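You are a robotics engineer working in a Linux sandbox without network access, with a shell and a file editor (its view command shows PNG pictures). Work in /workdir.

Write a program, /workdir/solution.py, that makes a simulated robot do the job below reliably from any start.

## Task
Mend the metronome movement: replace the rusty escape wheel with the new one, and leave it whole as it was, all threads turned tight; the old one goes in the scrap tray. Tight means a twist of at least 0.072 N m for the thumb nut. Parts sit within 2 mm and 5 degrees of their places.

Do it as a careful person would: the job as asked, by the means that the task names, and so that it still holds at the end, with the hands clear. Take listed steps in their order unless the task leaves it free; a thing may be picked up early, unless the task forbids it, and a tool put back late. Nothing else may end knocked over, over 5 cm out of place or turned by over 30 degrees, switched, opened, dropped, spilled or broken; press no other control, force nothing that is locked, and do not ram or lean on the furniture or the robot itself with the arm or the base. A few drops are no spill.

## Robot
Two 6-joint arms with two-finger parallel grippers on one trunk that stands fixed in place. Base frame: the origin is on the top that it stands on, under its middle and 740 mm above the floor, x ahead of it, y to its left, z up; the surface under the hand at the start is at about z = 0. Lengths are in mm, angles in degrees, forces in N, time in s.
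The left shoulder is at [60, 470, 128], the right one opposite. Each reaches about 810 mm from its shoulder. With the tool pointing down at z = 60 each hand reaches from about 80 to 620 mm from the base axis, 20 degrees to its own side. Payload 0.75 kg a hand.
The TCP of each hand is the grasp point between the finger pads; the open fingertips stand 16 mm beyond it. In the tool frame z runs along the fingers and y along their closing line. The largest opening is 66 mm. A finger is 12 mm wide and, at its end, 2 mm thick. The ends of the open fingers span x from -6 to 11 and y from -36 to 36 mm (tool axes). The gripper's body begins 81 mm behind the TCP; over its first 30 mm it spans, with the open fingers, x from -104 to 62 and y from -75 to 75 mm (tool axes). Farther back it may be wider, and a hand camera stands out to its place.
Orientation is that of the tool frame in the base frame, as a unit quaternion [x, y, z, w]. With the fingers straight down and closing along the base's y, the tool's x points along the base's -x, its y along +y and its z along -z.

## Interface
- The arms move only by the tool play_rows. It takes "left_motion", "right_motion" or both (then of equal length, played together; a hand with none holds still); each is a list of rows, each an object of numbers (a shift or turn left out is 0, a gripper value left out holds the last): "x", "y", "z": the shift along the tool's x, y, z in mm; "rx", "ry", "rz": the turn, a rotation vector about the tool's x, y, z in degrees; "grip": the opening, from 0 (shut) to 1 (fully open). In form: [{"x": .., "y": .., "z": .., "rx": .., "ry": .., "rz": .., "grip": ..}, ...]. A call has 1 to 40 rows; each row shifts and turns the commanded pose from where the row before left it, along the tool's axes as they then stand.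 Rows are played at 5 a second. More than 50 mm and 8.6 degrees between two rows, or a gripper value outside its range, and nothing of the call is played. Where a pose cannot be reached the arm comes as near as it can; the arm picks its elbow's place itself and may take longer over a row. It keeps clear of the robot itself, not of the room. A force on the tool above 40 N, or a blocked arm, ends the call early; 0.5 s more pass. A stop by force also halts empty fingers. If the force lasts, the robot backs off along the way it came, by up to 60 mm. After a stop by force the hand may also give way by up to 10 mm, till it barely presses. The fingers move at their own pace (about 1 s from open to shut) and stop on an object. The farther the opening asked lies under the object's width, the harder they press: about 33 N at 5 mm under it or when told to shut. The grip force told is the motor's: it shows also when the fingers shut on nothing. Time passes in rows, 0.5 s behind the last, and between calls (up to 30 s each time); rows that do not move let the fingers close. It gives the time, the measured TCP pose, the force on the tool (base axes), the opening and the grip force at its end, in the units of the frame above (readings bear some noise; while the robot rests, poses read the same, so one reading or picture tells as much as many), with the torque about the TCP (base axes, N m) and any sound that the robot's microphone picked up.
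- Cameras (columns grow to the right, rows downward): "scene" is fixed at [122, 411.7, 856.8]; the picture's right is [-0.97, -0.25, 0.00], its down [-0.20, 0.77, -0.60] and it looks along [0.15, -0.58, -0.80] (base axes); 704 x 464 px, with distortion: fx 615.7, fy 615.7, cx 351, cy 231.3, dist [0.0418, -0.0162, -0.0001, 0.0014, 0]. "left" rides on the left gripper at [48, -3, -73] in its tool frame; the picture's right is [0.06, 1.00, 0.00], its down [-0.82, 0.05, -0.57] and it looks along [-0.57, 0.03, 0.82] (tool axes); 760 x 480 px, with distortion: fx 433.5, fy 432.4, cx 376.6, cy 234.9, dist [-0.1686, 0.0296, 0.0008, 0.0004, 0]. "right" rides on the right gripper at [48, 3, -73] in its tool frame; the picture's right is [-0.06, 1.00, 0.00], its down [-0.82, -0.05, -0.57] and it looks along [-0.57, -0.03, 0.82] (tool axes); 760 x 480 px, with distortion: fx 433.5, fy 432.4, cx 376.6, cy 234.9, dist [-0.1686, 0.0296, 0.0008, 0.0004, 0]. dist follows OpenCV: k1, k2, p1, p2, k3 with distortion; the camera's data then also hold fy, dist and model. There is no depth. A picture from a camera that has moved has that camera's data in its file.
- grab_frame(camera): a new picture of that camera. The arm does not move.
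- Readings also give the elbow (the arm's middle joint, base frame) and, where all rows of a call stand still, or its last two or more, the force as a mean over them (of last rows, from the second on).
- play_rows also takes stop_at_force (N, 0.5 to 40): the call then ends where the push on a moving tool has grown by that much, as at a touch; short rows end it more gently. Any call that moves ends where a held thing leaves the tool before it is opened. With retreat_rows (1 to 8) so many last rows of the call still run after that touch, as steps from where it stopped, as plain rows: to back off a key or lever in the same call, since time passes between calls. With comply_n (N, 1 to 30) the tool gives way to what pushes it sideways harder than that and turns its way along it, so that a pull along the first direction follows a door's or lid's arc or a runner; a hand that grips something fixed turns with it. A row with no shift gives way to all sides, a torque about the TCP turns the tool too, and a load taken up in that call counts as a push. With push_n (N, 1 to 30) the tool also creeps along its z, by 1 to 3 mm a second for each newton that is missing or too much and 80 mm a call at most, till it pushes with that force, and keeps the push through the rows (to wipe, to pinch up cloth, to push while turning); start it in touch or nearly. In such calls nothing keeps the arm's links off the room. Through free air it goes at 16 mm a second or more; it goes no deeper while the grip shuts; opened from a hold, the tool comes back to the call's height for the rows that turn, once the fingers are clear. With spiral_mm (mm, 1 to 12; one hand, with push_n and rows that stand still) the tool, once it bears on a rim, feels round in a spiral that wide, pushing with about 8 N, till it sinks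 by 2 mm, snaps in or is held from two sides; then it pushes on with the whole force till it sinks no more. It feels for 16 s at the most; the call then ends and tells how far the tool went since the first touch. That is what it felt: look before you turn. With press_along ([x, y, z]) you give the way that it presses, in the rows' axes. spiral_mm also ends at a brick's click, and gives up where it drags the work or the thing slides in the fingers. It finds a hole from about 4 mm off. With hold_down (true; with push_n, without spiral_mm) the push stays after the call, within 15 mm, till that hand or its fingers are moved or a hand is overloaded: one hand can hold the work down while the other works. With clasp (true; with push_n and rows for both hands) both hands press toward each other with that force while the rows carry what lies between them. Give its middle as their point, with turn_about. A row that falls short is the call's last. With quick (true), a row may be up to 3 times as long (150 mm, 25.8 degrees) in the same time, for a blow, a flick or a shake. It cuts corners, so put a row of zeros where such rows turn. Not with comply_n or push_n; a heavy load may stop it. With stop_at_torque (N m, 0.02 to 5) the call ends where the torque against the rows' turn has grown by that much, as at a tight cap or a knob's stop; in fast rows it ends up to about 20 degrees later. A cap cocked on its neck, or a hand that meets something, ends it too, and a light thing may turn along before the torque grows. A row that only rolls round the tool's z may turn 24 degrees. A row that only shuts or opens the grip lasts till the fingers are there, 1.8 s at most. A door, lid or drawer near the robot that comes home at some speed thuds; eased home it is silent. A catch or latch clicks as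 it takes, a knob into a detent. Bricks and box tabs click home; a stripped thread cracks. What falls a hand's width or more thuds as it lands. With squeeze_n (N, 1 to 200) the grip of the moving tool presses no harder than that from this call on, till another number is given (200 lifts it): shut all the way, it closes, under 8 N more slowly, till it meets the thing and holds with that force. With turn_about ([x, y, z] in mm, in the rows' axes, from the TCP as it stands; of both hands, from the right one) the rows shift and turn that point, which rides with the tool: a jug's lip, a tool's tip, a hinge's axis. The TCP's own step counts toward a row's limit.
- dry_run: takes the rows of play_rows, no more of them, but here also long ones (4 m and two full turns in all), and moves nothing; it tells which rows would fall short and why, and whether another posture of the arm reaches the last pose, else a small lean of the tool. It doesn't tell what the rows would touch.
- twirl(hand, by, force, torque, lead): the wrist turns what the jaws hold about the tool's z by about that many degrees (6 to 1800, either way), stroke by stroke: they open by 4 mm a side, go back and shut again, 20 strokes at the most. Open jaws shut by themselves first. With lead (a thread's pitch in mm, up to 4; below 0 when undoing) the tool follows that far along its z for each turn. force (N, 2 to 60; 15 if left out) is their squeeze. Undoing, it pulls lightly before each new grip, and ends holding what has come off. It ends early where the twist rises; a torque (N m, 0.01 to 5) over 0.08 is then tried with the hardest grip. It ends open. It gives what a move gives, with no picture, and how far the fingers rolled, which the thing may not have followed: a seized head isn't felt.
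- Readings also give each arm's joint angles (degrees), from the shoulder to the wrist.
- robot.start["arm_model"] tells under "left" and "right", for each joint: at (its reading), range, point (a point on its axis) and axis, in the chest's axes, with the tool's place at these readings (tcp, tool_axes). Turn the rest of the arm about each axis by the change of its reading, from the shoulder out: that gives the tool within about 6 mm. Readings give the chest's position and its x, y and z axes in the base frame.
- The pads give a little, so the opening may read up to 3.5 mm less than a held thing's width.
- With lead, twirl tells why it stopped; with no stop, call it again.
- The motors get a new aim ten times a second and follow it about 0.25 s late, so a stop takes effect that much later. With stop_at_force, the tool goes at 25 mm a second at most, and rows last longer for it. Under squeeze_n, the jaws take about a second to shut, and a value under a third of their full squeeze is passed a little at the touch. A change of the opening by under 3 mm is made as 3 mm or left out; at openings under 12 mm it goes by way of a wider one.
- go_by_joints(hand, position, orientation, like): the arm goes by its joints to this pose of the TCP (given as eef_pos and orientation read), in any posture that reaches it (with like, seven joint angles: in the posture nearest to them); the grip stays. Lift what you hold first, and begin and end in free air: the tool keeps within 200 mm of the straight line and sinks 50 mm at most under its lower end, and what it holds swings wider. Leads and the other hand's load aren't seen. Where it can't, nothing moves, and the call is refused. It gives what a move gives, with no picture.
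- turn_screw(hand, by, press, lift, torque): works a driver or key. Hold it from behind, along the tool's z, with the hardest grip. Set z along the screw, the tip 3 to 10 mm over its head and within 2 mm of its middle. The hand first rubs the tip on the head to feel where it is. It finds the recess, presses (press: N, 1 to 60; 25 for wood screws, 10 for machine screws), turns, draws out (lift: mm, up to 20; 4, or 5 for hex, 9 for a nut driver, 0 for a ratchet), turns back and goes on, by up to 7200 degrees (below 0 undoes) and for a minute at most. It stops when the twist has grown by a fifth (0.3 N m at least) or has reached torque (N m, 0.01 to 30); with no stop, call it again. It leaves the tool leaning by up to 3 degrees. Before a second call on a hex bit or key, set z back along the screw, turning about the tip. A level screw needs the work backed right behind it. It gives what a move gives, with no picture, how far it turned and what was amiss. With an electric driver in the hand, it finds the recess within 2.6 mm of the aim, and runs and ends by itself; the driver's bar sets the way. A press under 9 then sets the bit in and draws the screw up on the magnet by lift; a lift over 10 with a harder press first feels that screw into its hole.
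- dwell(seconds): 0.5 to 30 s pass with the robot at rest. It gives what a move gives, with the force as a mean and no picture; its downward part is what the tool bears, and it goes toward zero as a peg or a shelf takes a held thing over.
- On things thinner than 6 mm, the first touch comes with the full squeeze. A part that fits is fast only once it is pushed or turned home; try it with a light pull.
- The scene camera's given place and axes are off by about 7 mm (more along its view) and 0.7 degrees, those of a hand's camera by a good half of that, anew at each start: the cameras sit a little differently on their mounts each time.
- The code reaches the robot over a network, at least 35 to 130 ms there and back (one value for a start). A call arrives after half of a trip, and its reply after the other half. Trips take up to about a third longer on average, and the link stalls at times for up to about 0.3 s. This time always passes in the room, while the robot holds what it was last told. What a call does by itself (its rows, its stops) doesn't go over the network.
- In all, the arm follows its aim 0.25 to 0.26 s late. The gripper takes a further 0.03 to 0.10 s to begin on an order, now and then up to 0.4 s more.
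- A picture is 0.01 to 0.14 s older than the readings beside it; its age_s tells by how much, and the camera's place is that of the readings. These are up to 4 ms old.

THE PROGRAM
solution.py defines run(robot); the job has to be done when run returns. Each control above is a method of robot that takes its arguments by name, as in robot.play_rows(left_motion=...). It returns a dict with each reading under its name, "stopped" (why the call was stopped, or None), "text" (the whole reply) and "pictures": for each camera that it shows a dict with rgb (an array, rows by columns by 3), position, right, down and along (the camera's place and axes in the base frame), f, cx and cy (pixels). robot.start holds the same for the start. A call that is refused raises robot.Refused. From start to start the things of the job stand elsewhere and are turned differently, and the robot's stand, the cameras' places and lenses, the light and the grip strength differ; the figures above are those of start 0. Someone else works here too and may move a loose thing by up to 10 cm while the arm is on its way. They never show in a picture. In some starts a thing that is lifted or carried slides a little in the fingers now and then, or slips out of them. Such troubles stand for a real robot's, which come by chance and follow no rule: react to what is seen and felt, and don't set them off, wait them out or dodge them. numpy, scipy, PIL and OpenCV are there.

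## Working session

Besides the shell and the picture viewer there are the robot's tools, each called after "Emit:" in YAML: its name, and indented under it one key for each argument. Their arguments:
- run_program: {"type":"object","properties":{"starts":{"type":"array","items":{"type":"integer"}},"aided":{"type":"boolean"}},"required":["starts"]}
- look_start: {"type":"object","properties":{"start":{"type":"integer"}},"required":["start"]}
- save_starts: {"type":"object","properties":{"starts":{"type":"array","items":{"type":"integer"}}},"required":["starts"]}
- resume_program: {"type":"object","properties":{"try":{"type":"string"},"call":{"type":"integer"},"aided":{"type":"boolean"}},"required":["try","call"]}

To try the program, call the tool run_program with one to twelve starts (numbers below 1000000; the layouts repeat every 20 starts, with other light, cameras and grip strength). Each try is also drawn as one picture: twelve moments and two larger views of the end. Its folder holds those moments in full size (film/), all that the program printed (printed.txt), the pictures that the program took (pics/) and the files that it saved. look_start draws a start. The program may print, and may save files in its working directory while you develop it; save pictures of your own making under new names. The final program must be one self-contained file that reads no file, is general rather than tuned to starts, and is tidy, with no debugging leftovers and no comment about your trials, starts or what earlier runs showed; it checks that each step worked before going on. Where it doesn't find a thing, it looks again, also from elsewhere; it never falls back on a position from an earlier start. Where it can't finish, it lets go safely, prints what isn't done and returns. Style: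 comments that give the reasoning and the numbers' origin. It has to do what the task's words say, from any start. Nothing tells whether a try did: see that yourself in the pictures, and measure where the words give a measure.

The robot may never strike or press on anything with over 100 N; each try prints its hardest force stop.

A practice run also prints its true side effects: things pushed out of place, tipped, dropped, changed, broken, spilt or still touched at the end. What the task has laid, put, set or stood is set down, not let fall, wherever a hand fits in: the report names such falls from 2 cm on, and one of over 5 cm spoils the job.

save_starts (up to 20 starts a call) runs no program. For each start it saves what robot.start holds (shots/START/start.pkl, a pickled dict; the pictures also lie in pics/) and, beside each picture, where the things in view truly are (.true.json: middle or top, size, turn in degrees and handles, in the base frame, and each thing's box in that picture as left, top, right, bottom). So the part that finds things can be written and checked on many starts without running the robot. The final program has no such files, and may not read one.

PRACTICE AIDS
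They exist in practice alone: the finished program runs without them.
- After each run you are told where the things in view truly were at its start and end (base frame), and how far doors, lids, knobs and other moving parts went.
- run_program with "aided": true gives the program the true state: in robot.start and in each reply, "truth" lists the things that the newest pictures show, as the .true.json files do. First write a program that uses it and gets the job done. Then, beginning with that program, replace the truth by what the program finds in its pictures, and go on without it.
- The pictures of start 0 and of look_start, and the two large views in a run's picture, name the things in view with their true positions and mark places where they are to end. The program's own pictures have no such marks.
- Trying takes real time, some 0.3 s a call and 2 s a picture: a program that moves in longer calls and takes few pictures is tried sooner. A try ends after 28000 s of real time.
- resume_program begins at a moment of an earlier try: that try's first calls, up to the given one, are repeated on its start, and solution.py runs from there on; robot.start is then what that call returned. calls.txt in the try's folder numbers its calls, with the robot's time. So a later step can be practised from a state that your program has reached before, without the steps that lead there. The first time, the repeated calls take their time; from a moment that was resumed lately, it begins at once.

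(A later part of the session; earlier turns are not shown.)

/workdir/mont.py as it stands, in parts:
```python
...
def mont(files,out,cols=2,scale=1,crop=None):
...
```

Emit:
run_program:
  starts: [90,91,92,93,94,95,96,97,98,99,100,101]
  aided: false

```text
start 90: the program ran to its end; ended at 1718 s after 844 calls; force stops 0; side effects: none; picture: runs/041_start90/film.png
truly, at the start (base frame, mm): spring barrel middle [300.0, 40.0, 45.0], turned -90.0 degrees; centre wheel middle [294.0, 17.0, 45.0], turned -90.0 degrees; new wheel middle [241.0, -146.0, 25.0], turned -86.0 degrees; front plate middle [300.0, 20.0, 66.0], turned -90.0 degrees; thumb nut middle [279.0, 58.0, 66.0], turned -90.0 degrees; thumb nut middle [321.0, 58.0, 66.0], turned -90.0 degrees; thumb nut middle [281.0, -19.0, 66.0], turned -90.0 degrees; rusty escape wheel middle [304.0, 1.0, 45.0], turned -90.0 degrees; scrap tray top [405.0, 55.0, 17.0], turned -96.0 degrees; metronome case middle [388.0, -242.0, 58.0], turned 0.0 degrees; movement frame middle [300.0, 20.0, 41.0], turned -90.0 degrees; scrap tray middle [405.0, 55.0, 23.0], turned -96.0 degrees; metronome workboard middle [335.0, 20.0, 13.0], turned -90.0 degrees; metronome leaflet middle [604.0, 59.0, 133.0], turned -92.0 degrees
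truly, at the end (base frame, mm): spring barrel middle [296.0, 44.0, 45.0], turned -92.0 degrees; centre wheel middle [289.0, 21.0, 45.0], turned -92.0 degrees; front plate middle [295.0, 24.0, 66.0], turned -92.0 degrees; thumb nut middle [276.0, 63.0, 66.0], turned 96.0 degrees; thumb nut middle [318.0, 62.0, 66.0], turned -56.0 degrees; thumb nut middle [275.0, -14.0, 66.0], turned -51.0 degrees; rusty escape wheel middle [403.0, 56.0, 29.0], turned -85.0 degrees; scrap tray top [405.0, 55.0, 17.0], turned -96.0 degrees; metronome case middle [388.0, -242.0, 58.0], turned 0.0 degrees; scrap tray middle [405.0, 55.0, 23.0], turned -96.0 degrees; movement frame middle [295.0, 24.0, 41.0], turned -92.0 degrees; teal t-shirt middle [308.0, -631.0, 32.0], its own corners (two of the hem, then the upper outer ends) [[229.0, -635.0, 1.0], [301.0, -627.0, 1.0], [358.0, -729.0, 1.0], [253.0, -554.0, 1.0]], the middle of its top edge [392.0, -653.0, 5.0], 20% lying open; metronome workboard middle [335.0, 20.0, 13.0], turned -90.0 degrees; white plug middle [295.0, 671.0, 6.0], turned 165.0 degrees; metronome leaflet middle [604.0, 59.0, 133.0], turned -92.0 degrees
The movement is mended.

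start 91: the program ran to its end; ended at 1711 s after 804 calls; force stops 0; side effects: none; picture: runs/041_start91/film.png
truly, at the start (base frame, mm): spring barrel middle [300.0, 40.0, 45.0], turned -90.0 degrees; centre wheel middle [294.0, 17.0, 45.0], turned -90.0 degrees; new wheel middle [283.0, -69.0, 25.0], turned 100.0 degrees; front plate middle [300.0, 20.0, 66.0], turned -90.0 degrees; thumb nut middle [279.0, 58.0, 66.0], turned -90.0 degrees; thumb nut middle [321.0, 58.0, 66.0], turned -90.0 degrees; thumb nut middle [281.0, -19.0, 66.0], turned -90.0 degrees; rusty escape wheel middle [304.0, 1.0, 45.0], turned -90.0 degrees; scrap tray top [380.0, -115.0, 17.0], turned -90.0 degrees; metronome case middle [387.0, -242.0, 58.0], turned 0.0 degrees; scrap tray middle [380.0, -115.0, 23.0], turned -90.0 degrees; movement frame middle [300.0, 20.0, 41.0], turned -90.0 degrees; metronome workboard middle [335.0, 20.0, 13.0], turned -90.0 degrees; metronome leaflet middle [599.0, 34.0, 133.0], turned -90.0 degrees
truly, at the end (base frame, mm): spring barrel middle [306.0, 37.0, 45.0], turned -95.0 degrees; centre wheel middle [298.0, 14.0, 45.0], turned -95.0 degrees; front plate middle [304.0, 17.0, 66.0], turned -95.0 degrees; thumb nut middle [286.0, 57.0, 66.0], turned 103.0 degrees; thumb nut middle [328.0, 53.0, 66.0], turned -8.0 degrees; thumb nut middle [282.0, -20.0, 66.0], turned 80.0 degrees; rusty escape wheel middle [377.0, -117.0, 29.0], turned -94.0 degrees; scrap tray top [380.0, -115.0, 17.0], turned -90.0 degrees; metronome case middle [388.0, -242.0, 58.0], turned 0.0 degrees; scrap tray middle [380.0, -115.0, 23.0], turned -90.0 degrees; teal t-shirt middle [308.0, -631.0, 32.0], its own corners (two of the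 hem, then the upper outer ends) [[229.0, -635.0, 1.0], [301.0, -627.0, 1.0], [357.0, -729.0, 1.0], [253.0, -554.0, 1.0]], the middle of its top edge [392.0, -653.0, 5.0], 20% lying open; movement frame middle [304.0, 17.0, 41.0], turned -95.0 degrees; metronome workboard middle [335.0, 20.0, 13.0], turned -90.0 degrees
Trying again: stopped in row 7 (left hand): the held thing left the tool; the commanded pose is now the measured one.
Trying again: stopped in row 15 (left hand): the held thing left the tool; the commanded pose is now the measured one.
The movement is mended.

start 92: the program ran to its end; ended at 1518 s after 752 calls; force stops 0; side effects: none; picture: runs/041_start92/film.png
truly, at the start (base frame, mm): spring barrel middle [300.0, 90.0, 45.0], turned -90.0 degrees; centre wheel middle [294.0, 67.0, 45.0], turned -90.0 degrees; new wheel middle [198.0, -85.0, 25.0], turned -1.0 degrees; front plate middle [300.0, 70.0, 66.0], turned -90.0 degrees; thumb nut middle [279.0, 108.0, 66.0], turned -90.0 degrees; thumb nut middle [321.0, 108.0, 66.0], turned -90.0 degrees; thumb nut middle [281.0, 31.0, 66.0], turned -90.0 degrees; rusty escape wheel middle [304.0, 51.0, 45.0], turned -90.0 degrees; scrap tray top [380.0, -65.0, 17.0], turned -90.0 degrees; scrap tray middle [380.0, -65.0, 23.0], turned -90.0 degrees; metronome case middle [388.0, -192.0, 58.0], turned 0.0 degrees; movement frame middle [300.0, 70.0, 41.0], turned -90.0 degrees; metronome workboard middle [335.0, 70.0, 13.0], turned -90.0 degrees; metronome leaflet middle [597.0, 57.0, 133.0], turned -90.0 degrees
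truly, at the end (base frame, mm): spring barrel middle [300.0, 90.0, 45.0], turned -91.0 degrees; centre wheel middle [294.0, 66.0, 45.0], turned -91.0 degrees; new wheel middle [303.0, 51.0, 45.0], turned 4.0 degrees; front plate middle [300.0, 70.0, 66.0], turned -91.0 degrees; thumb nut middle [279.0, 108.0, 66.0], turned 107.0 degrees; thumb nut middle [321.0, 107.0, 66.0], turned -33.0 degrees; thumb nut middle [280.0, 31.0, 66.0], turned 19.0 degrees; rusty escape wheel middle [366.0, -38.0, 29.0], turned -87.0 degrees; scrap tray top [380.0, -65.0, 17.0], turned -90.0 degrees; metronome case middle [388.0, -192.0, 58.0], turned 0.0 degrees; teal t-shirt middle [308.0, -581.0, 32.0], its own corners (two of the hem, then the upper outer ends) [[229.0, -585.0, 1.0], [301.0, -577.0, 1.0], [358.0, -679.0, 1.0], [253.0, -504.0, 1.0]], the middle of its top edge [392.0, -603.0, 5.0], 20% lying open; movement frame middle [300.0, 70.0, 41.0], turned -91.0 degrees; metronome workboard middle [335.0, 70.0, 13.0], turned -90.0 degrees; scrap tray middle [380.0, -65.0, 23.0], turned -90.0 degrees; metronome leaflet middle [597.0, 57.0, 133.0], turned -90.0 degrees
The movement is mended.

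start 93: the program ran to its end; ended at 1503 s after 747 calls; force stops 0; side effects: none; picture: runs/041_start93/film.png
truly, at the start (base frame, mm): spring barrel middle [300.0, 90.0, 45.0], turned -90.0 degrees; new wheel middle [249.0, -49.0, 25.0], turned 103.0 degrees; front plate middle [300.0, 70.0, 66.0], turned -90.0 degrees; thumb nut middle [279.0, 108.0, 66.0], turned -90.0 degrees; thumb nut middle [321.0, 108.0, 66.0], turned -90.0 degrees; thumb nut middle [281.0, 31.0, 66.0], turned -90.0 degrees; rusty escape wheel middle [304.0, 51.0, 45.0], turned -90.0 degrees; scrap tray top [367.0, -69.0, 17.0], turned -174.0 degrees; scrap tray middle [367.0, -69.0, 23.0], turned -174.0 degrees; metronome case middle [388.0, -192.0, 58.0], turned 0.0 degrees; movement frame middle [300.0, 70.0, 41.0], turned -90.0 degrees; metronome workboard middle [335.0, 70.0, 13.0], turned -90.0 degrees; metronome leaflet middle [612.0, 156.0, 133.0], turned -88.0 degrees
truly, at the end (base frame, mm): spring barrel middle [300.0, 90.0, 45.0], turned -90.0 degrees; front plate middle [301.0, 69.0, 66.0], turned -90.0 degrees; thumb nut middle [279.0, 108.0, 66.0], turned 95.0 degrees; thumb nut middle [321.0, 108.0, 66.0], turned -51.0 degrees; thumb nut middle [281.0, 31.0, 66.0], turned -4.0 degrees; rusty escape wheel middle [367.0, -67.0, 29.0], turned 172.0 degrees; scrap tray top [368.0, -70.0, 17.0], turned -174.0 degrees; metronome case middle [388.0, -192.0, 58.0], turned 0.0 degrees; teal t-shirt middle [308.0, -581.0, 32.0], its own corners (two of the hem, then the upper outer ends) [[229.0, -585.0, 1.0], [301.0, -577.0, 1.0], [358.0, -679.0, 1.0], [253.0, -504.0, 1.0]], the middle of its top edge [392.0, -603.0, 5.0], 20% lying open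; movement frame middle [300.0, 70.0, 41.0], turned -90.0 degrees; metronome workboard middle [335.0, 70.0, 13.0], turned -90.0 degrees; scrap tray middle [368.0, -70.0, 23.0], turned -174.0 degrees; metronome leaflet middle [612.0, 156.0, 133.0], turned -88.0 degrees
The movement is mended.

start 94: the program ran to its end; ended at 1641 s after 786 calls; force stops 0; side effects: none; picture: runs/041_start94/film.png
truly, at the start (base frame, mm): spring barrel middle [300.0, 90.0, 45.0], turned -90.0 degrees; centre wheel middle [294.0, 67.0, 45.0], turned -90.0 degrees; new wheel middle [198.0, -80.0, 25.0], turned -76.0 degrees; front plate middle [300.0, 70.0, 66.0], turned -90.0 degrees; thumb nut middle [279.0, 108.0, 66.0], turned -90.0 degrees; thumb nut middle [321.0, 108.0, 66.0], turned -90.0 degrees; thumb nut middle [281.0, 31.0, 66.0], turned -90.0 degrees; rusty escape wheel middle [304.0, 51.0, 45.0], turned -90.0 degrees; scrap tray top [380.0, -65.0, 17.0], turned -90.0 degrees; metronome case middle [388.0, -192.0, 58.0], turned 0.0 degrees; scrap tray middle [380.0, -65.0, 23.0], turned -90.0 degrees; movement frame middle [300.0, 70.0, 41.0], turned -90.0 degrees; metronome workboard middle [335.0, 70.0, 13.0], turned -90.0 degrees; metronome leaflet middle [606.0, 72.0, 133.0], turned -89.0 degrees
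truly, at the end (base frame, mm): spring barrel middle [300.0, 90.0, 45.0], turned -90.0 degrees; centre wheel middle [294.0, 66.0, 45.0], turned -90.0 degrees; front plate middle [300.0, 69.0, 66.0], turned -90.0 degrees; thumb nut middle [279.0, 108.0, 66.0], turned 114.0 degrees; thumb nut middle [281.0, 31.0, 66.0], turned 1.0 degrees; rusty escape wheel middle [394.0, -40.0, 25.0], turned -137.0 degrees; scrap tray top [380.0, -65.0, 17.0], turned -90.0 degrees; metronome case middle [388.0, -192.0, 58.0], turned 0.0 degrees; teal t-shirt middle [308.0, -581.0, 32.0], its own corners (two of the hem, then the upper outer ends) [[229.0, -585.0, 1.0], [301.0, -577.0, 1.0], [358.0, -679.0, 1.0], [253.0, -504.0, 1.0]], the middle of its top edge [392.0, -603.0, 5.0], 20% lying open; movement frame middle [300.0, 70.0, 41.0], turned -90.0 degrees; metronome workboard middle [335.0, 70.0, 13.0], turned -90.0 degrees; scrap tray middle [380.0, -65.0, 23.0], turned -90.0 degrees; metronome leaflet middle [606.0, 72.0, 133.0], turned -89.0 degrees
Trying again: the front plate is not where it was.
The movement is mended.

start 95: the program ran to its end; ended at 1568 s after 808 calls; force stops 0; side effects: none; picture: runs/041_start95/film.png
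truly, at the start (base frame, mm): spring barrel middle [300.0, 90.0, 45.0], turned -90.0 degrees; new wheel middle [211.0, -92.0, 25.0], turned -39.0 degrees; front plate middle [300.0, 70.0, 66.0], turned -90.0 degrees; thumb nut middle [279.0, 108.0, 66.0], turned -90.0 degrees; thumb nut middle [321.0, 108.0, 66.0], turned -90.0 degrees; thumb nut middle [281.0, 31.0, 66.0], turned -90.0 degrees; rusty escape wheel middle [304.0, 51.0, 45.0], turned -90.0 degrees; scrap tray top [380.0, -65.0, 17.0], turned -90.0 degrees; movement frame middle [300.0, 70.0, 41.0], turned -90.0 degrees; metronome case middle [387.0, -192.0, 58.0], turned 0.0 degrees; metronome workboard middle [335.0, 70.0, 13.0], turned -90.0 degrees; scrap tray middle [380.0, -65.0, 23.0], turned -90.0 degrees; metronome leaflet middle [609.0, 27.0, 133.0], turned -92.0 degrees
truly, at the end (base frame, mm): new wheel middle [304.0, 51.0, 45.0], turned -175.0 degrees; front plate middle [300.0, 68.0, 66.0], turned -90.0 degrees; thumb nut middle [279.0, 108.0, 66.0], turned 119.0 degrees; thumb nut middle [321.0, 108.0, 66.0], turned -2.0 degrees; thumb nut middle [281.0, 31.0, 66.0], turned 8.0 degrees; rusty escape wheel middle [367.0, -42.0, 29.0], turned -85.0 degrees; scrap tray top [380.0, -65.0, 17.0], turned -90.0 degrees; metronome case middle [388.0, -192.0, 58.0], turned 0.0 degrees; teal t-shirt middle [308.0, -581.0, 32.0], its own corners (two of the hem, then the upper outer ends) [[229.0, -585.0, 1.0], [301.0, -577.0, 1.0], [357.0, -679.0, 1.0], [253.0, -504.0, 1.0]], the middle of its top edge [392.0, -603.0, 5.0], 20% lying open; movement frame middle [300.0, 70.0, 41.0], turned -90.0 degrees; metronome workboard middle [335.0, 70.0, 13.0], turned -90.0 degrees; scrap tray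 middle [380.0, -65.0, 23.0], turned -90.0 degrees
The movement is mended.

start 96: the program ran to its end; ended at 1564 s after 794 calls; force stops 0; side effects: none; picture: runs/041_start96/film.png
truly, at the start (base frame, mm): spring barrel middle [300.0, 90.0, 45.0], turned -90.0 degrees; centre wheel middle [294.0, 67.0, 45.0], turned -90.0 degrees; new wheel middle [216.0, -46.0, 25.0], turned 60.0 degrees; front plate middle [300.0, 70.0, 66.0], turned -90.0 degrees; thumb nut middle [279.0, 108.0, 66.0], turned -90.0 degrees; thumb nut middle [321.0, 108.0, 66.0], turned -90.0 degrees; thumb nut middle [281.0, 31.0, 66.0], turned -90.0 degrees; rusty escape wheel middle [304.0, 51.0, 45.0], turned -90.0 degrees; scrap tray top [380.0, -65.0, 17.0], turned -90.0 degrees; scrap tray middle [380.0, -65.0, 23.0], turned -90.0 degrees; metronome case middle [387.0, -192.0, 58.0], turned 0.0 degrees; movement frame middle [300.0, 70.0, 41.0], turned -90.0 degrees; metronome workboard middle [335.0, 70.0, 13.0], turned -90.0 degrees; metronome leaflet middle [611.0, 69.0, 133.0], turned -90.0 degrees
truly, at the end (base frame, mm): spring barrel middle [300.0, 90.0, 45.0], turned -91.0 degrees; centre wheel middle [294.0, 66.0, 45.0], turned -91.0 degrees; front plate middle [300.0, 70.0, 66.0], turned -91.0 degrees; thumb nut middle [279.0, 108.0, 66.0], turned 95.0 degrees; thumb nut middle [321.0, 108.0, 66.0], turned -37.0 degrees; thumb nut middle [281.0, 31.0, 66.0], turned 5.0 degrees; rusty escape wheel middle [395.0, -47.0, 29.0], turned -123.0 degrees; scrap tray top [381.0, -67.0, 17.0], turned -90.0 degrees; metronome case middle [388.0, -192.0, 58.0], turned 0.0 degrees; teal t-shirt middle [308.0, -581.0, 32.0], its own corners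 (two of the hem, then the upper outer ends) [[229.0, -585.0, 1.0], [301.0, -577.0, 1.0], [357.0, -679.0, 1.0], [253.0, -504.0, 1.0]], the middle of its top edge [392.0, -603.0, 5.0], 20% lying open; movement frame middle [300.0, 70.0, 41.0], turned -91.0 degrees; metronome workboard middle [335.0, 70.0, 13.0], turned -90.0 degrees; scrap tray middle [381.0, -67.0, 23.0], turned -90.0 degrees; metronome leaflet middle [611.0, 69.0, 133.0], turned -90.0 degrees
Trying again: the front plate does not go down its pin.
The movement is mended.

start 97: the program ran to its end; ended at 1637 s after 819 calls; force stops 0; side effects: none; picture: runs/041_start97/film.png
truly, at the start (base frame, mm): spring barrel middle [300.0, -10.0, 45.0], turned -90.0 degrees; centre wheel middle [294.0, -33.0, 45.0], turned -90.0 degrees; new wheel middle [243.0, -151.0, 25.0], turned -89.0 degrees; front plate middle [300.0, -30.0, 66.0], turned -90.0 degrees; thumb nut middle [279.0, 8.0, 66.0], turned -90.0 degrees; thumb nut middle [321.0, 8.0, 66.0], turned -90.0 degrees; thumb nut middle [281.0, -69.0, 66.0], turned -90.0 degrees; rusty escape wheel middle [304.0, -49.0, 45.0], turned -90.0 degrees; scrap tray top [362.0, -159.0, 17.0], turned 177.0 degrees; movement frame middle [300.0, -30.0, 41.0], turned -90.0 degrees; metronome case middle [388.0, -292.0, 58.0], turned 0.0 degrees; metronome workboard middle [335.0, -30.0, 13.0], turned -90.0 degrees; scrap tray middle [362.0, -159.0, 23.0], turned 177.0 degrees; metronome leaflet middle [612.0, -46.0, 133.0], turned -88.0 degrees
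truly, at the end (base frame, mm): spring barrel middle [299.0, -10.0, 45.0], turned -89.0 degrees; centre wheel middle [294.0, -33.0, 45.0], turned -89.0 degrees; new wheel middle [304.0, -49.0, 45.0], turned -179.0 degrees; front plate middle [300.0, -30.0, 66.0], turned -89.0 degrees; thumb nut middle [278.0, 8.0, 66.0], turned 78.0 degrees; thumb nut middle [320.0, 8.0, 66.0], turned 75.0 degrees; thumb nut middle [281.0, -69.0, 66.0], turned 141.0 degrees; rusty escape wheel middle [362.0, -160.0, 29.0], turned -88.0 degrees; scrap tray top [362.0, -158.0, 17.0], turned 177.0 degrees; metronome case middle [388.0, -292.0, 58.0], turned 0.0 degrees; scrap tray middle [362.0, -158.0, 23.0], turned 177.0 degrees; movement frame middle [300.0, -30.0, 41.0], turned -89.0 degrees; metronome workboard middle [335.0, -30.0, 13.0], turned -90.0 degrees; teal t-shirt middle [308.0, -681.0, 32.0], its own corners (two of the hem, then the upper outer ends) [[229.0, -685.0, 1.0], [301.0, -677.0, 1.0], [358.0, -779.0, 1.0], [254.0, -604.0, 1.0]], the middle of its top edge [392.0, -703.0, 5.0], 20% lying open; metronome leaflet middle [612.0, -46.0, 133.0], turned -88.0 degrees
The movement is mended.

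start 98: the program ran to its end; ended at 1862 s after 894 calls; force stops 0; side effects: none; picture: runs/041_start98/film.png
truly, at the start (base frame, mm): spring barrel middle [300.0, -10.0, 45.0], turned -90.0 degrees; centre wheel middle [294.0, -33.0, 45.0], turned -90.0 degrees; new wheel middle [209.0, -167.0, 25.0], turned 16.0 degrees; front plate middle [300.0, -30.0, 66.0], turned -90.0 degrees; thumb nut middle [279.0, 8.0, 66.0], turned -90.0 degrees; thumb nut middle [321.0, 8.0, 66.0], turned -90.0 degrees; thumb nut middle [281.0, -69.0, 66.0], turned -90.0 degrees; rusty escape wheel middle [304.0, -49.0, 45.0], turned -90.0 degrees; scrap tray top [380.0, -165.0, 17.0], turned -90.0 degrees; movement frame middle [300.0, -30.0, 41.0], turned -90.0 degrees; metronome workboard middle [335.0, -30.0, 13.0], turned -90.0 degrees; metronome case middle [388.0, -292.0, 58.0], turned 0.0 degrees; scrap tray middle [380.0, -165.0, 23.0], turned -90.0 degrees; metronome leaflet middle [607.0, -74.0, 133.0], turned -90.0 degrees
truly, at the end (base frame, mm): spring barrel middle [299.0, -10.0, 45.0], turned -89.0 degrees; centre wheel middle [293.0, -34.0, 45.0], turned -89.0 degrees; new wheel middle [303.0, -50.0, 45.0], turned -90.0 degrees; front plate middle [299.0, -31.0, 66.0], turned -89.0 degrees; thumb nut middle [278.0, 7.0, 66.0], turned 18.0 degrees; thumb nut middle [320.0, 8.0, 66.0], turned 92.0 degrees; thumb nut middle [281.0, -70.0, 66.0], turned -40.0 degrees; rusty escape wheel middle [380.0, -166.0, 29.0], turned -92.0 degrees; scrap tray top [380.0, -165.0, 17.0], turned -90.0 degrees; metronome case middle [388.0, -292.0, 58.0], turned 0.0 degrees; scrap tray middle [380.0, -165.0, 23.0], turned -90.0 degrees; movement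 frame middle [299.0, -30.0, 41.0], turned -89.0 degrees; metronome workboard middle [335.0, -30.0, 13.0], turned -90.0 degrees; teal t-shirt middle [308.0, -681.0, 32.0], its own corners (two of the hem, then the upper outer ends) [[229.0, -685.0, 1.0], [301.0, -677.0, 1.0], [358.0, -779.0, 1.0], [254.0, -604.0, 1.0]], the middle of its top edge [392.0, -703.0, 5.0], 20% lying open; metronome leaflet middle [607.0, -74.0, 133.0], turned -90.0 degrees
Trying again: the front plate is not where it was.
The movement is mended.

start 99: the program ran to its end; ended at 1563 s after 796 calls; force stops 0; side effects: none; picture: runs/041_start99/film.png
truly, at the start (base frame, mm): spring barrel middle [300.0, 90.0, 45.0], turned -90.0 degrees; centre wheel middle [294.0, 67.0, 45.0], turned -90.0 degrees; new wheel middle [205.0, 33.0, 25.0], turned 127.0 degrees; front plate middle [300.0, 70.0, 66.0], turned -90.0 degrees; thumb nut middle [279.0, 108.0, 66.0], turned -90.0 degrees; thumb nut middle [321.0, 108.0, 66.0], turned -90.0 degrees; thumb nut middle [281.0, 31.0, 66.0], turned -90.0 degrees; rusty escape wheel middle [304.0, 51.0, 45.0], turned -90.0 degrees; scrap tray top [380.0, -65.0, 17.0], turned -90.0 degrees; metronome case middle [387.0, -192.0, 58.0], turned 0.0 degrees; scrap tray middle [380.0, -65.0, 23.0], turned -90.0 degrees; movement frame middle [300.0, 70.0, 41.0], turned -90.0 degrees; metronome workboard middle [335.0, 70.0, 13.0], turned -90.0 degrees; metronome leaflet middle [618.0, 66.0, 133.0], turned -90.0 degrees
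truly, at the end (base frame, mm): spring barrel middle [299.0, 91.0, 45.0], turned -91.0 degrees; centre wheel middle [293.0, 67.0, 45.0], turned -91.0 degrees; front plate middle [298.0, 70.0, 66.0], turned -91.0 degrees; thumb nut middle [278.0, 109.0, 66.0], turned 97.0 degrees; thumb nut middle [320.0, 108.0, 66.0], turned -125.0 degrees; thumb nut middle [279.0, 32.0, 66.0], turned 34.0 degrees; rusty escape wheel middle [394.0, -39.0, 29.0], turned -106.0 degrees; scrap tray top [380.0, -65.0, 17.0], turned -90.0 degrees; metronome case middle [388.0, -192.0, 58.0], turned 0.0 degrees; teal t-shirt middle [308.0, -581.0, 32.0], its own corners (two of the hem, then the upper outer ends) [[229.0, -585.0, 1.0], [301.0, -577.0, 1.0], [357.0, -679.0, 1.0], [253.0, -504.0, 1.0]], the middle of its top edge [392.0, -603.0, 5.0], 20% lying open; movement frame middle [299.0, 71.0, 41.0], turned -91.0 degrees; metronome workboard middle [335.0, 70.0, 13.0], turned -90.0 degrees; scrap tray middle [380.0, -65.0, 23.0], turned -90.0 degrees; metronome leaflet middle [618.0, 66.0, 133.0], turned -90.0 degrees
The movement is mended.

start 100: the program ran to its end; ended at 1663 s after 833 calls; force stops 0; side effects: none; picture: runs/041_start100/film.png
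truly, at the start (base frame, mm): spring barrel middle [300.0, -10.0, 45.0], turned -90.0 degrees; centre wheel middle [294.0, -33.0, 45.0], turned -90.0 degrees; new wheel middle [181.0, -59.0, 12.0], turned -10.0 degrees; front plate middle [300.0, -30.0, 66.0], turned -90.0 degrees; thumb nut middle [279.0, 8.0, 66.0], turned -90.0 degrees; thumb nut middle [321.0, 8.0, 66.0], turned -90.0 degrees; thumb nut middle [281.0, -69.0, 66.0], turned -90.0 degrees; rusty escape wheel middle [304.0, -49.0, 45.0], turned -90.0 degrees; scrap tray top [380.0, -165.0, 17.0], turned -90.0 degrees; movement frame middle [300.0, -30.0, 41.0], turned -90.0 degrees; metronome case middle [387.0, -292.0, 58.0], turned 0.0 degrees; metronome workboard middle [335.0, -30.0, 13.0], turned -90.0 degrees; scrap tray middle [380.0, -165.0, 23.0], turned -90.0 degrees; metronome leaflet middle [613.0, -16.0, 133.0], turned -89.0 degrees
truly, at the end (base frame, mm): spring barrel middle [297.0, -11.0, 45.0], turned -88.0 degrees; centre wheel middle [292.0, -35.0, 45.0], turned -88.0 degrees; new wheel middle [303.0, -50.0, 45.0], turned -173.0 degrees; front plate middle [299.0, -31.0, 66.0], turned -88.0 degrees; thumb nut middle [275.0, 6.0, 66.0], turned 156.0 degrees; thumb nut middle [317.0, 7.0, 66.0], turned -86.0 degrees; thumb nut middle [280.0, -71.0, 66.0], turned 37.0 degrees; rusty escape wheel middle [379.0, -168.0, 29.0], turned -103.0 degrees; scrap tray top [380.0, -164.0, 17.0], turned -90.0 degrees; metronome case middle [388.0, -292.0, 58.0], turned 0.0 degrees; scrap tray middle [380.0, -164.0, 23.0], turned -90.0 degrees; movement frame middle [298.0, -31.0, 41.0], turned -88.0 degrees; white plug middle [295.0, 621.0, 6.0], turned 165.0 degrees; white plug middle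 [255.0, 621.0, 6.0], turned 121.0 degrees; green plug middle [225.0, 613.0, 7.0], turned 166.0 degrees; metronome workboard middle [335.0, -30.0, 13.0], turned -90.0 degrees
truly, parts that move: care kit box right back ear turns from 90 (shut) to 0 (open) degrees: 0 at the start, 0 to 0 on the way, 0 at the end; care kit box right side turns from 90 (shut) to 0 (open) degrees: 0 at the start, 0 to 0 on the way, 0 at the end; care kit box right front ear turns from 90 (shut) to 0 (open) degrees: -0 at the start, -0 to -0 on the way, -0 at the end
Trying again: thumb nut 3 is not on its pin.
The movement is mended.

start 101: the program ran to its end; ended at 1562 s after 748 calls; force stops 0; side effects: none; picture: runs/041_start101/film.png
truly, at the start (base frame, mm): spring barrel middle [300.0, 90.0, 45.0], turned -90.0 degrees; centre wheel middle [294.0, 67.0, 45.0], turned -90.0 degrees; new wheel middle [180.0, -83.0, 12.0], turned 123.0 degrees; front plate middle [300.0, 70.0, 66.0], turned -90.0 degrees; thumb nut middle [279.0, 108.0, 66.0], turned -90.0 degrees; thumb nut middle [321.0, 108.0, 66.0], turned -90.0 degrees; thumb nut middle [281.0, 31.0, 66.0], turned -90.0 degrees; rusty escape wheel middle [304.0, 51.0, 45.0], turned -90.0 degrees; scrap tray top [380.0, -65.0, 17.0], turned -90.0 degrees; metronome case middle [388.0, -192.0, 58.0], turned 0.0 degrees; movement frame middle [300.0, 70.0, 41.0], turned -90.0 degrees; metronome workboard middle [335.0, 70.0, 13.0], turned -90.0 degrees; scrap tray middle [380.0, -65.0, 23.0], turned -90.0 degrees; metronome leaflet middle [612.0, 12.0, 133.0], turned -93.0 degrees
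truly, at the end (base frame, mm): spring barrel middle [299.0, 91.0, 45.0], turned -90.0 degrees; centre wheel middle [293.0, 67.0, 45.0], turned -90.0 degrees; front plate middle [299.0, 71.0, 66.0], turned -91.0 degrees; thumb nut middle [279.0, 109.0, 66.0], turned 122.0 degrees; thumb nut middle [321.0, 109.0, 66.0], turned -52.0 degrees; thumb nut middle [280.0, 32.0, 66.0], turned 106.0 degrees; rusty escape wheel middle [368.0, -41.0, 29.0], turned -106.0 degrees; scrap tray top [381.0, -66.0, 17.0], turned -90.0 degrees; metronome case middle [388.0, -192.0, 58.0], turned 0.0 degrees; teal t-shirt middle [308.0, -581.0, 32.0], its own corners (two of the hem, then the upper outer ends) [[229.0, -585.0, 1.0], [301.0, -577.0, 1.0], [358.0, -679.0, 1.0], [253.0, -504.0, 1.0]], the middle of its top edge [392.0, -603.0, 5.0], 20% lying open; movement frame middle [299.0, 71.0, 41.0], turned -90.0 degrees; metronome workboard middle [335.0, 70.0, 13.0], turned -90.0 degrees; scrap tray middle [381.0, -66.0, 23.0], turned -90.0 degrees
The movement is mended.
```

```bash
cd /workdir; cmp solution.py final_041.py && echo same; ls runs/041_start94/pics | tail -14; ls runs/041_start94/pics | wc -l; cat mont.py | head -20
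```

```text
same
829_left.json
829_left.png
837_left.json
837_left.png
839_left.json
839_left.png
841_left.json
841_left.png
843_left.json
843_left.png
845_left.json
845_left.png
846_left.json
846_left.png
312
import sys,cv2,numpy as np
def mont(files,out,cols=2,scale=1,crop=None):
    ims=[]
    for f in files:
        i=cv2.imread(f) if isinstance(f,str) else f
        if crop: i=i[crop[1]:crop[3],crop[0]:crop[2]]
        i=cv2.resize(i,None,fx=scale,fy=scale,interpolation=cv2.INTER_CUBIC if scale>1 else cv2.INTER_AREA)
        if isinstance(f,str): cv2.putText(i,f.split('/')[-1],(5,18),0,.6,(0,255,255),1)
        ims.append(i)
    h=max(i.shape[0] for i in ims);w=max(i.shape[1] for i in ims)
    ims=[cv2.copyMakeBorder(i,0,h-i.shape[0],0,w-i.shape[1],0) for i in ims]
    while len(ims)%cols: ims.append(ims[0]*0)
    cv2.imwrite(out,np.vstack([np.hstack(ims[r:r+cols]) for r in range(0,len(ims),cols)]))
if __name__=='__main__':
    a=sys.argv; crop=[int(x) for x in a[4].split(',')] if a[4]!='-' else None
    mont(a[5:],a[1],int(a[2]),float(a[3]),crop)
```

```bash
cd /workdir && cat > v.py <<'E'
import glob,cv2,re,sys
from mont import mont
ims=[]
for s in range(90,102):
    fs=sorted(glob.glob(f'runs/041_start{s}/pics/*.png'),key=lambda f:int(re.search(r'/(\d+)_',f[f.index('pics'):])[1]))
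    i=cv2.imread(fs[int(sys.argv[1])])[20:440,130:630].copy(); cv2.putText(i,str(s),(5,28),0,1,(0,255,255),2); ims.append(i)
mont(ims,'v.png',4,0.8)
E
python v.py -4
```

```text
(no output)
```

View /workdir/v.png

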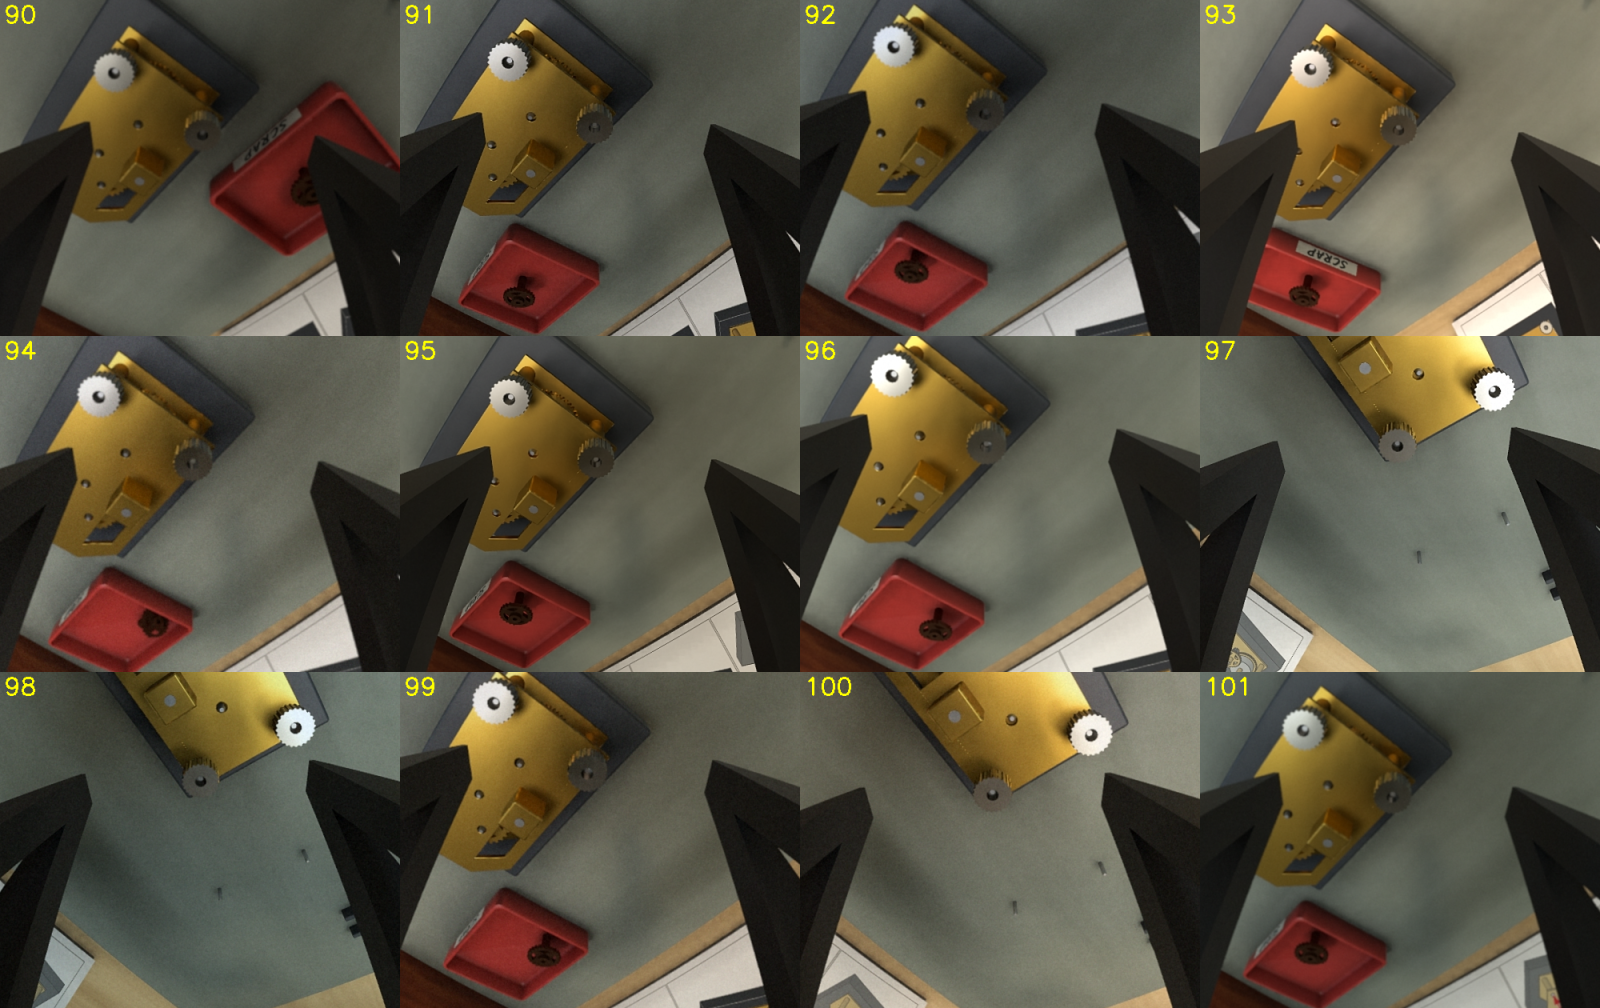

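```bash
cd /workdir && cmp solution.py final_041.py && echo "solution.py == final_041.py" && wc -l solution.py && python -m py_compile solution.py && echo compiled && grep -n -E "open\(|imread|np\.load|pickle|imwrite|truth" solution.py | head; echo ---; cat v.py; echo ---; ls; python v.py -5
```

```text
solution.py == final_041.py
1949 solution.py
compiled
822:    def open(self, width):
1490:            arm.open(part.width + 8)
1510:            arm.open(arm.width + 9)
1743:        arm.open(nut.width + 8)
1773:                return arm.open(nut.width + 8)
1914:                return arm.open(nut.width + 8)
---
import glob,cv2,re,sys
from mont import mont
ims=[]
for s in range(90,102):
    fs=sorted(glob.glob(f'runs/041_start{s}/pics/*.png'),key=lambda f:int(re.search(r'/(\d+)_',f[f.index('pics'):])[1]))
    i=cv2.imread(fs[int(sys.argv[1])])[20:440,130:630].copy(); cv2.putText(i,str(s),(5,28),0,1,(0,255,255),2); ims.append(i)
mont(ims,'v.png',4,0.8)
---
__pycache__
a.txt
an1.py
an2.py
an3.py
b.txt
ba0.py
base.py
build.py
calib.py
ck.py
dev.py
dr
ed.py
exp1.py
exp2.py
exp_id.py
expc.py
expd.py
final.py
final_041.py
fits0.pkl
fits1.pkl
good_034.py
good_038.py
good_039.py
h1.py
harness.py
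id1.py
id2.py
id3.py
id4.py
id5.py
kin.py
lg
model0.py
mont.py
mounts.pkl
old
parts
pics
pk
plt.py
runs
shots
show.py
sm
solution.py
start0
t1.py
t2.py
t3.py
t4.py
t5.py
t6.py
t7.py
t8.py
t9.py
v.png
v.py
v2.py
vis.py
wm.py
```

View /workdir/v.png

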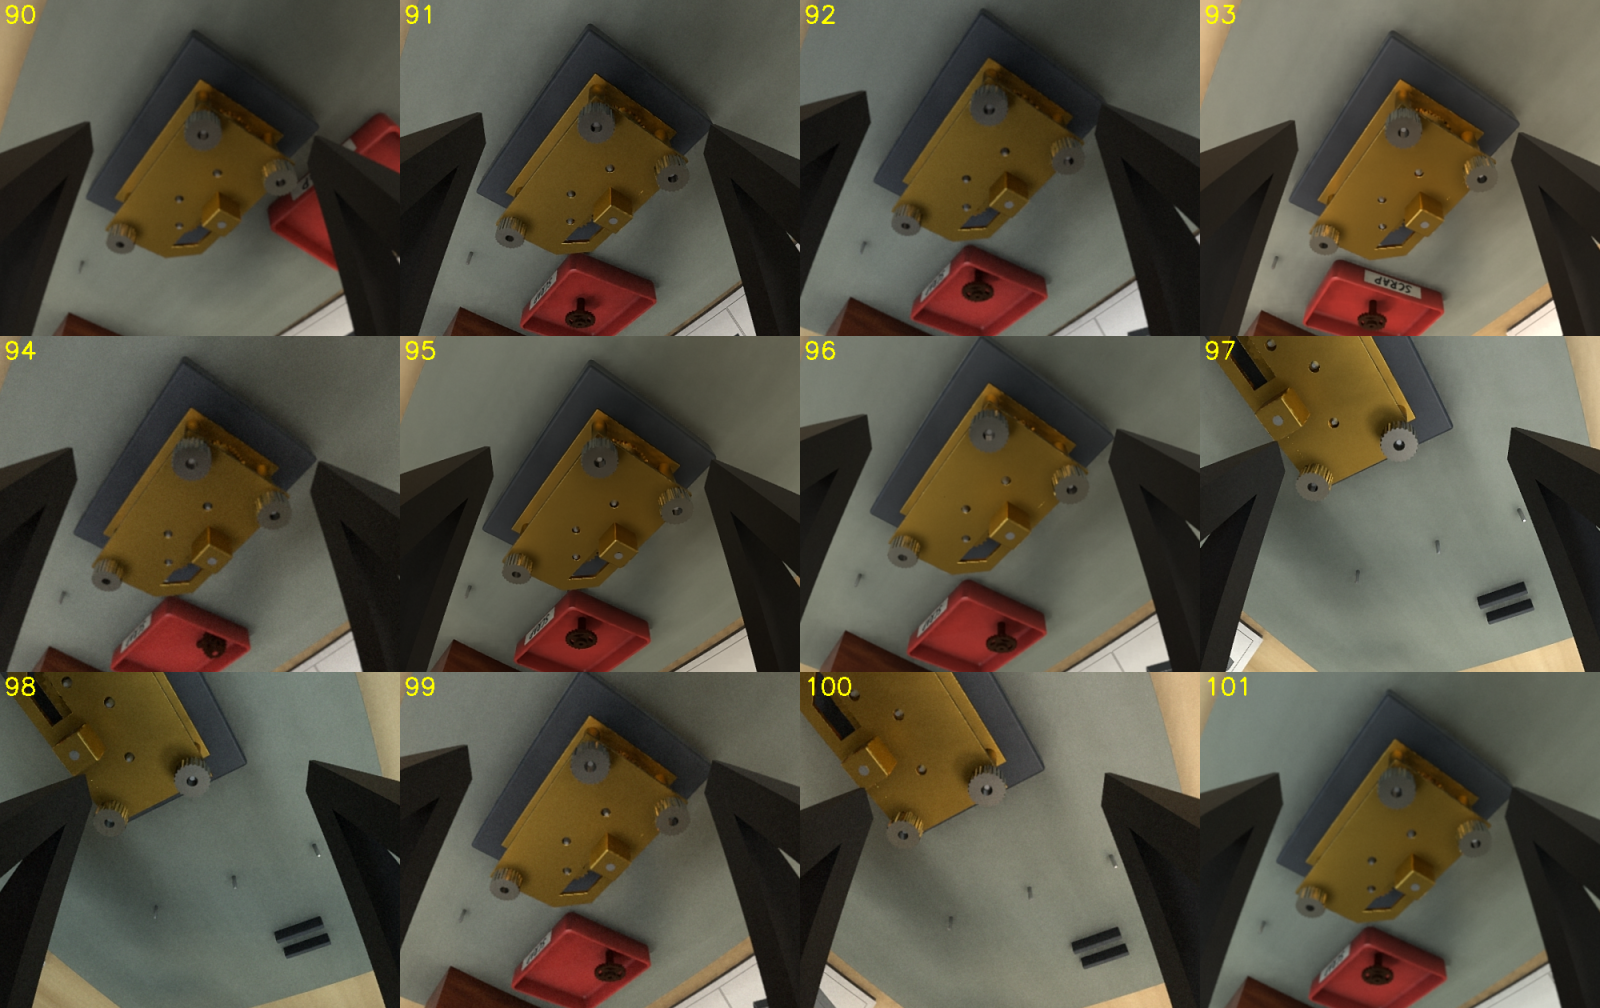

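```bash
cd /workdir && for s in $(seq 90 101); do echo "== $s"; cat runs/041_start$s/printed.txt; done
```

```text
== 90
The movement is mended.
== 91
Trying again: stopped in row 7 (left hand): the held thing left the tool; the commanded pose is now the measured one.
Trying again: stopped in row 15 (left hand): the held thing left the tool; the commanded pose is now the measured one.
The movement is mended.
== 92
The movement is mended.
== 93
The movement is mended.
== 94
Trying again: the front plate is not where it was.
The movement is mended.
== 95
The movement is mended.
== 96
Trying again: the front plate does not go down its pin.
The movement is mended.
== 97
The movement is mended.
== 98
Trying again: the front plate is not where it was.
The movement is mended.
== 99
The movement is mended.
== 100
Trying again: thumb nut 3 is not on its pin.
The movement is mended.
== 101
The movement is mended.
```

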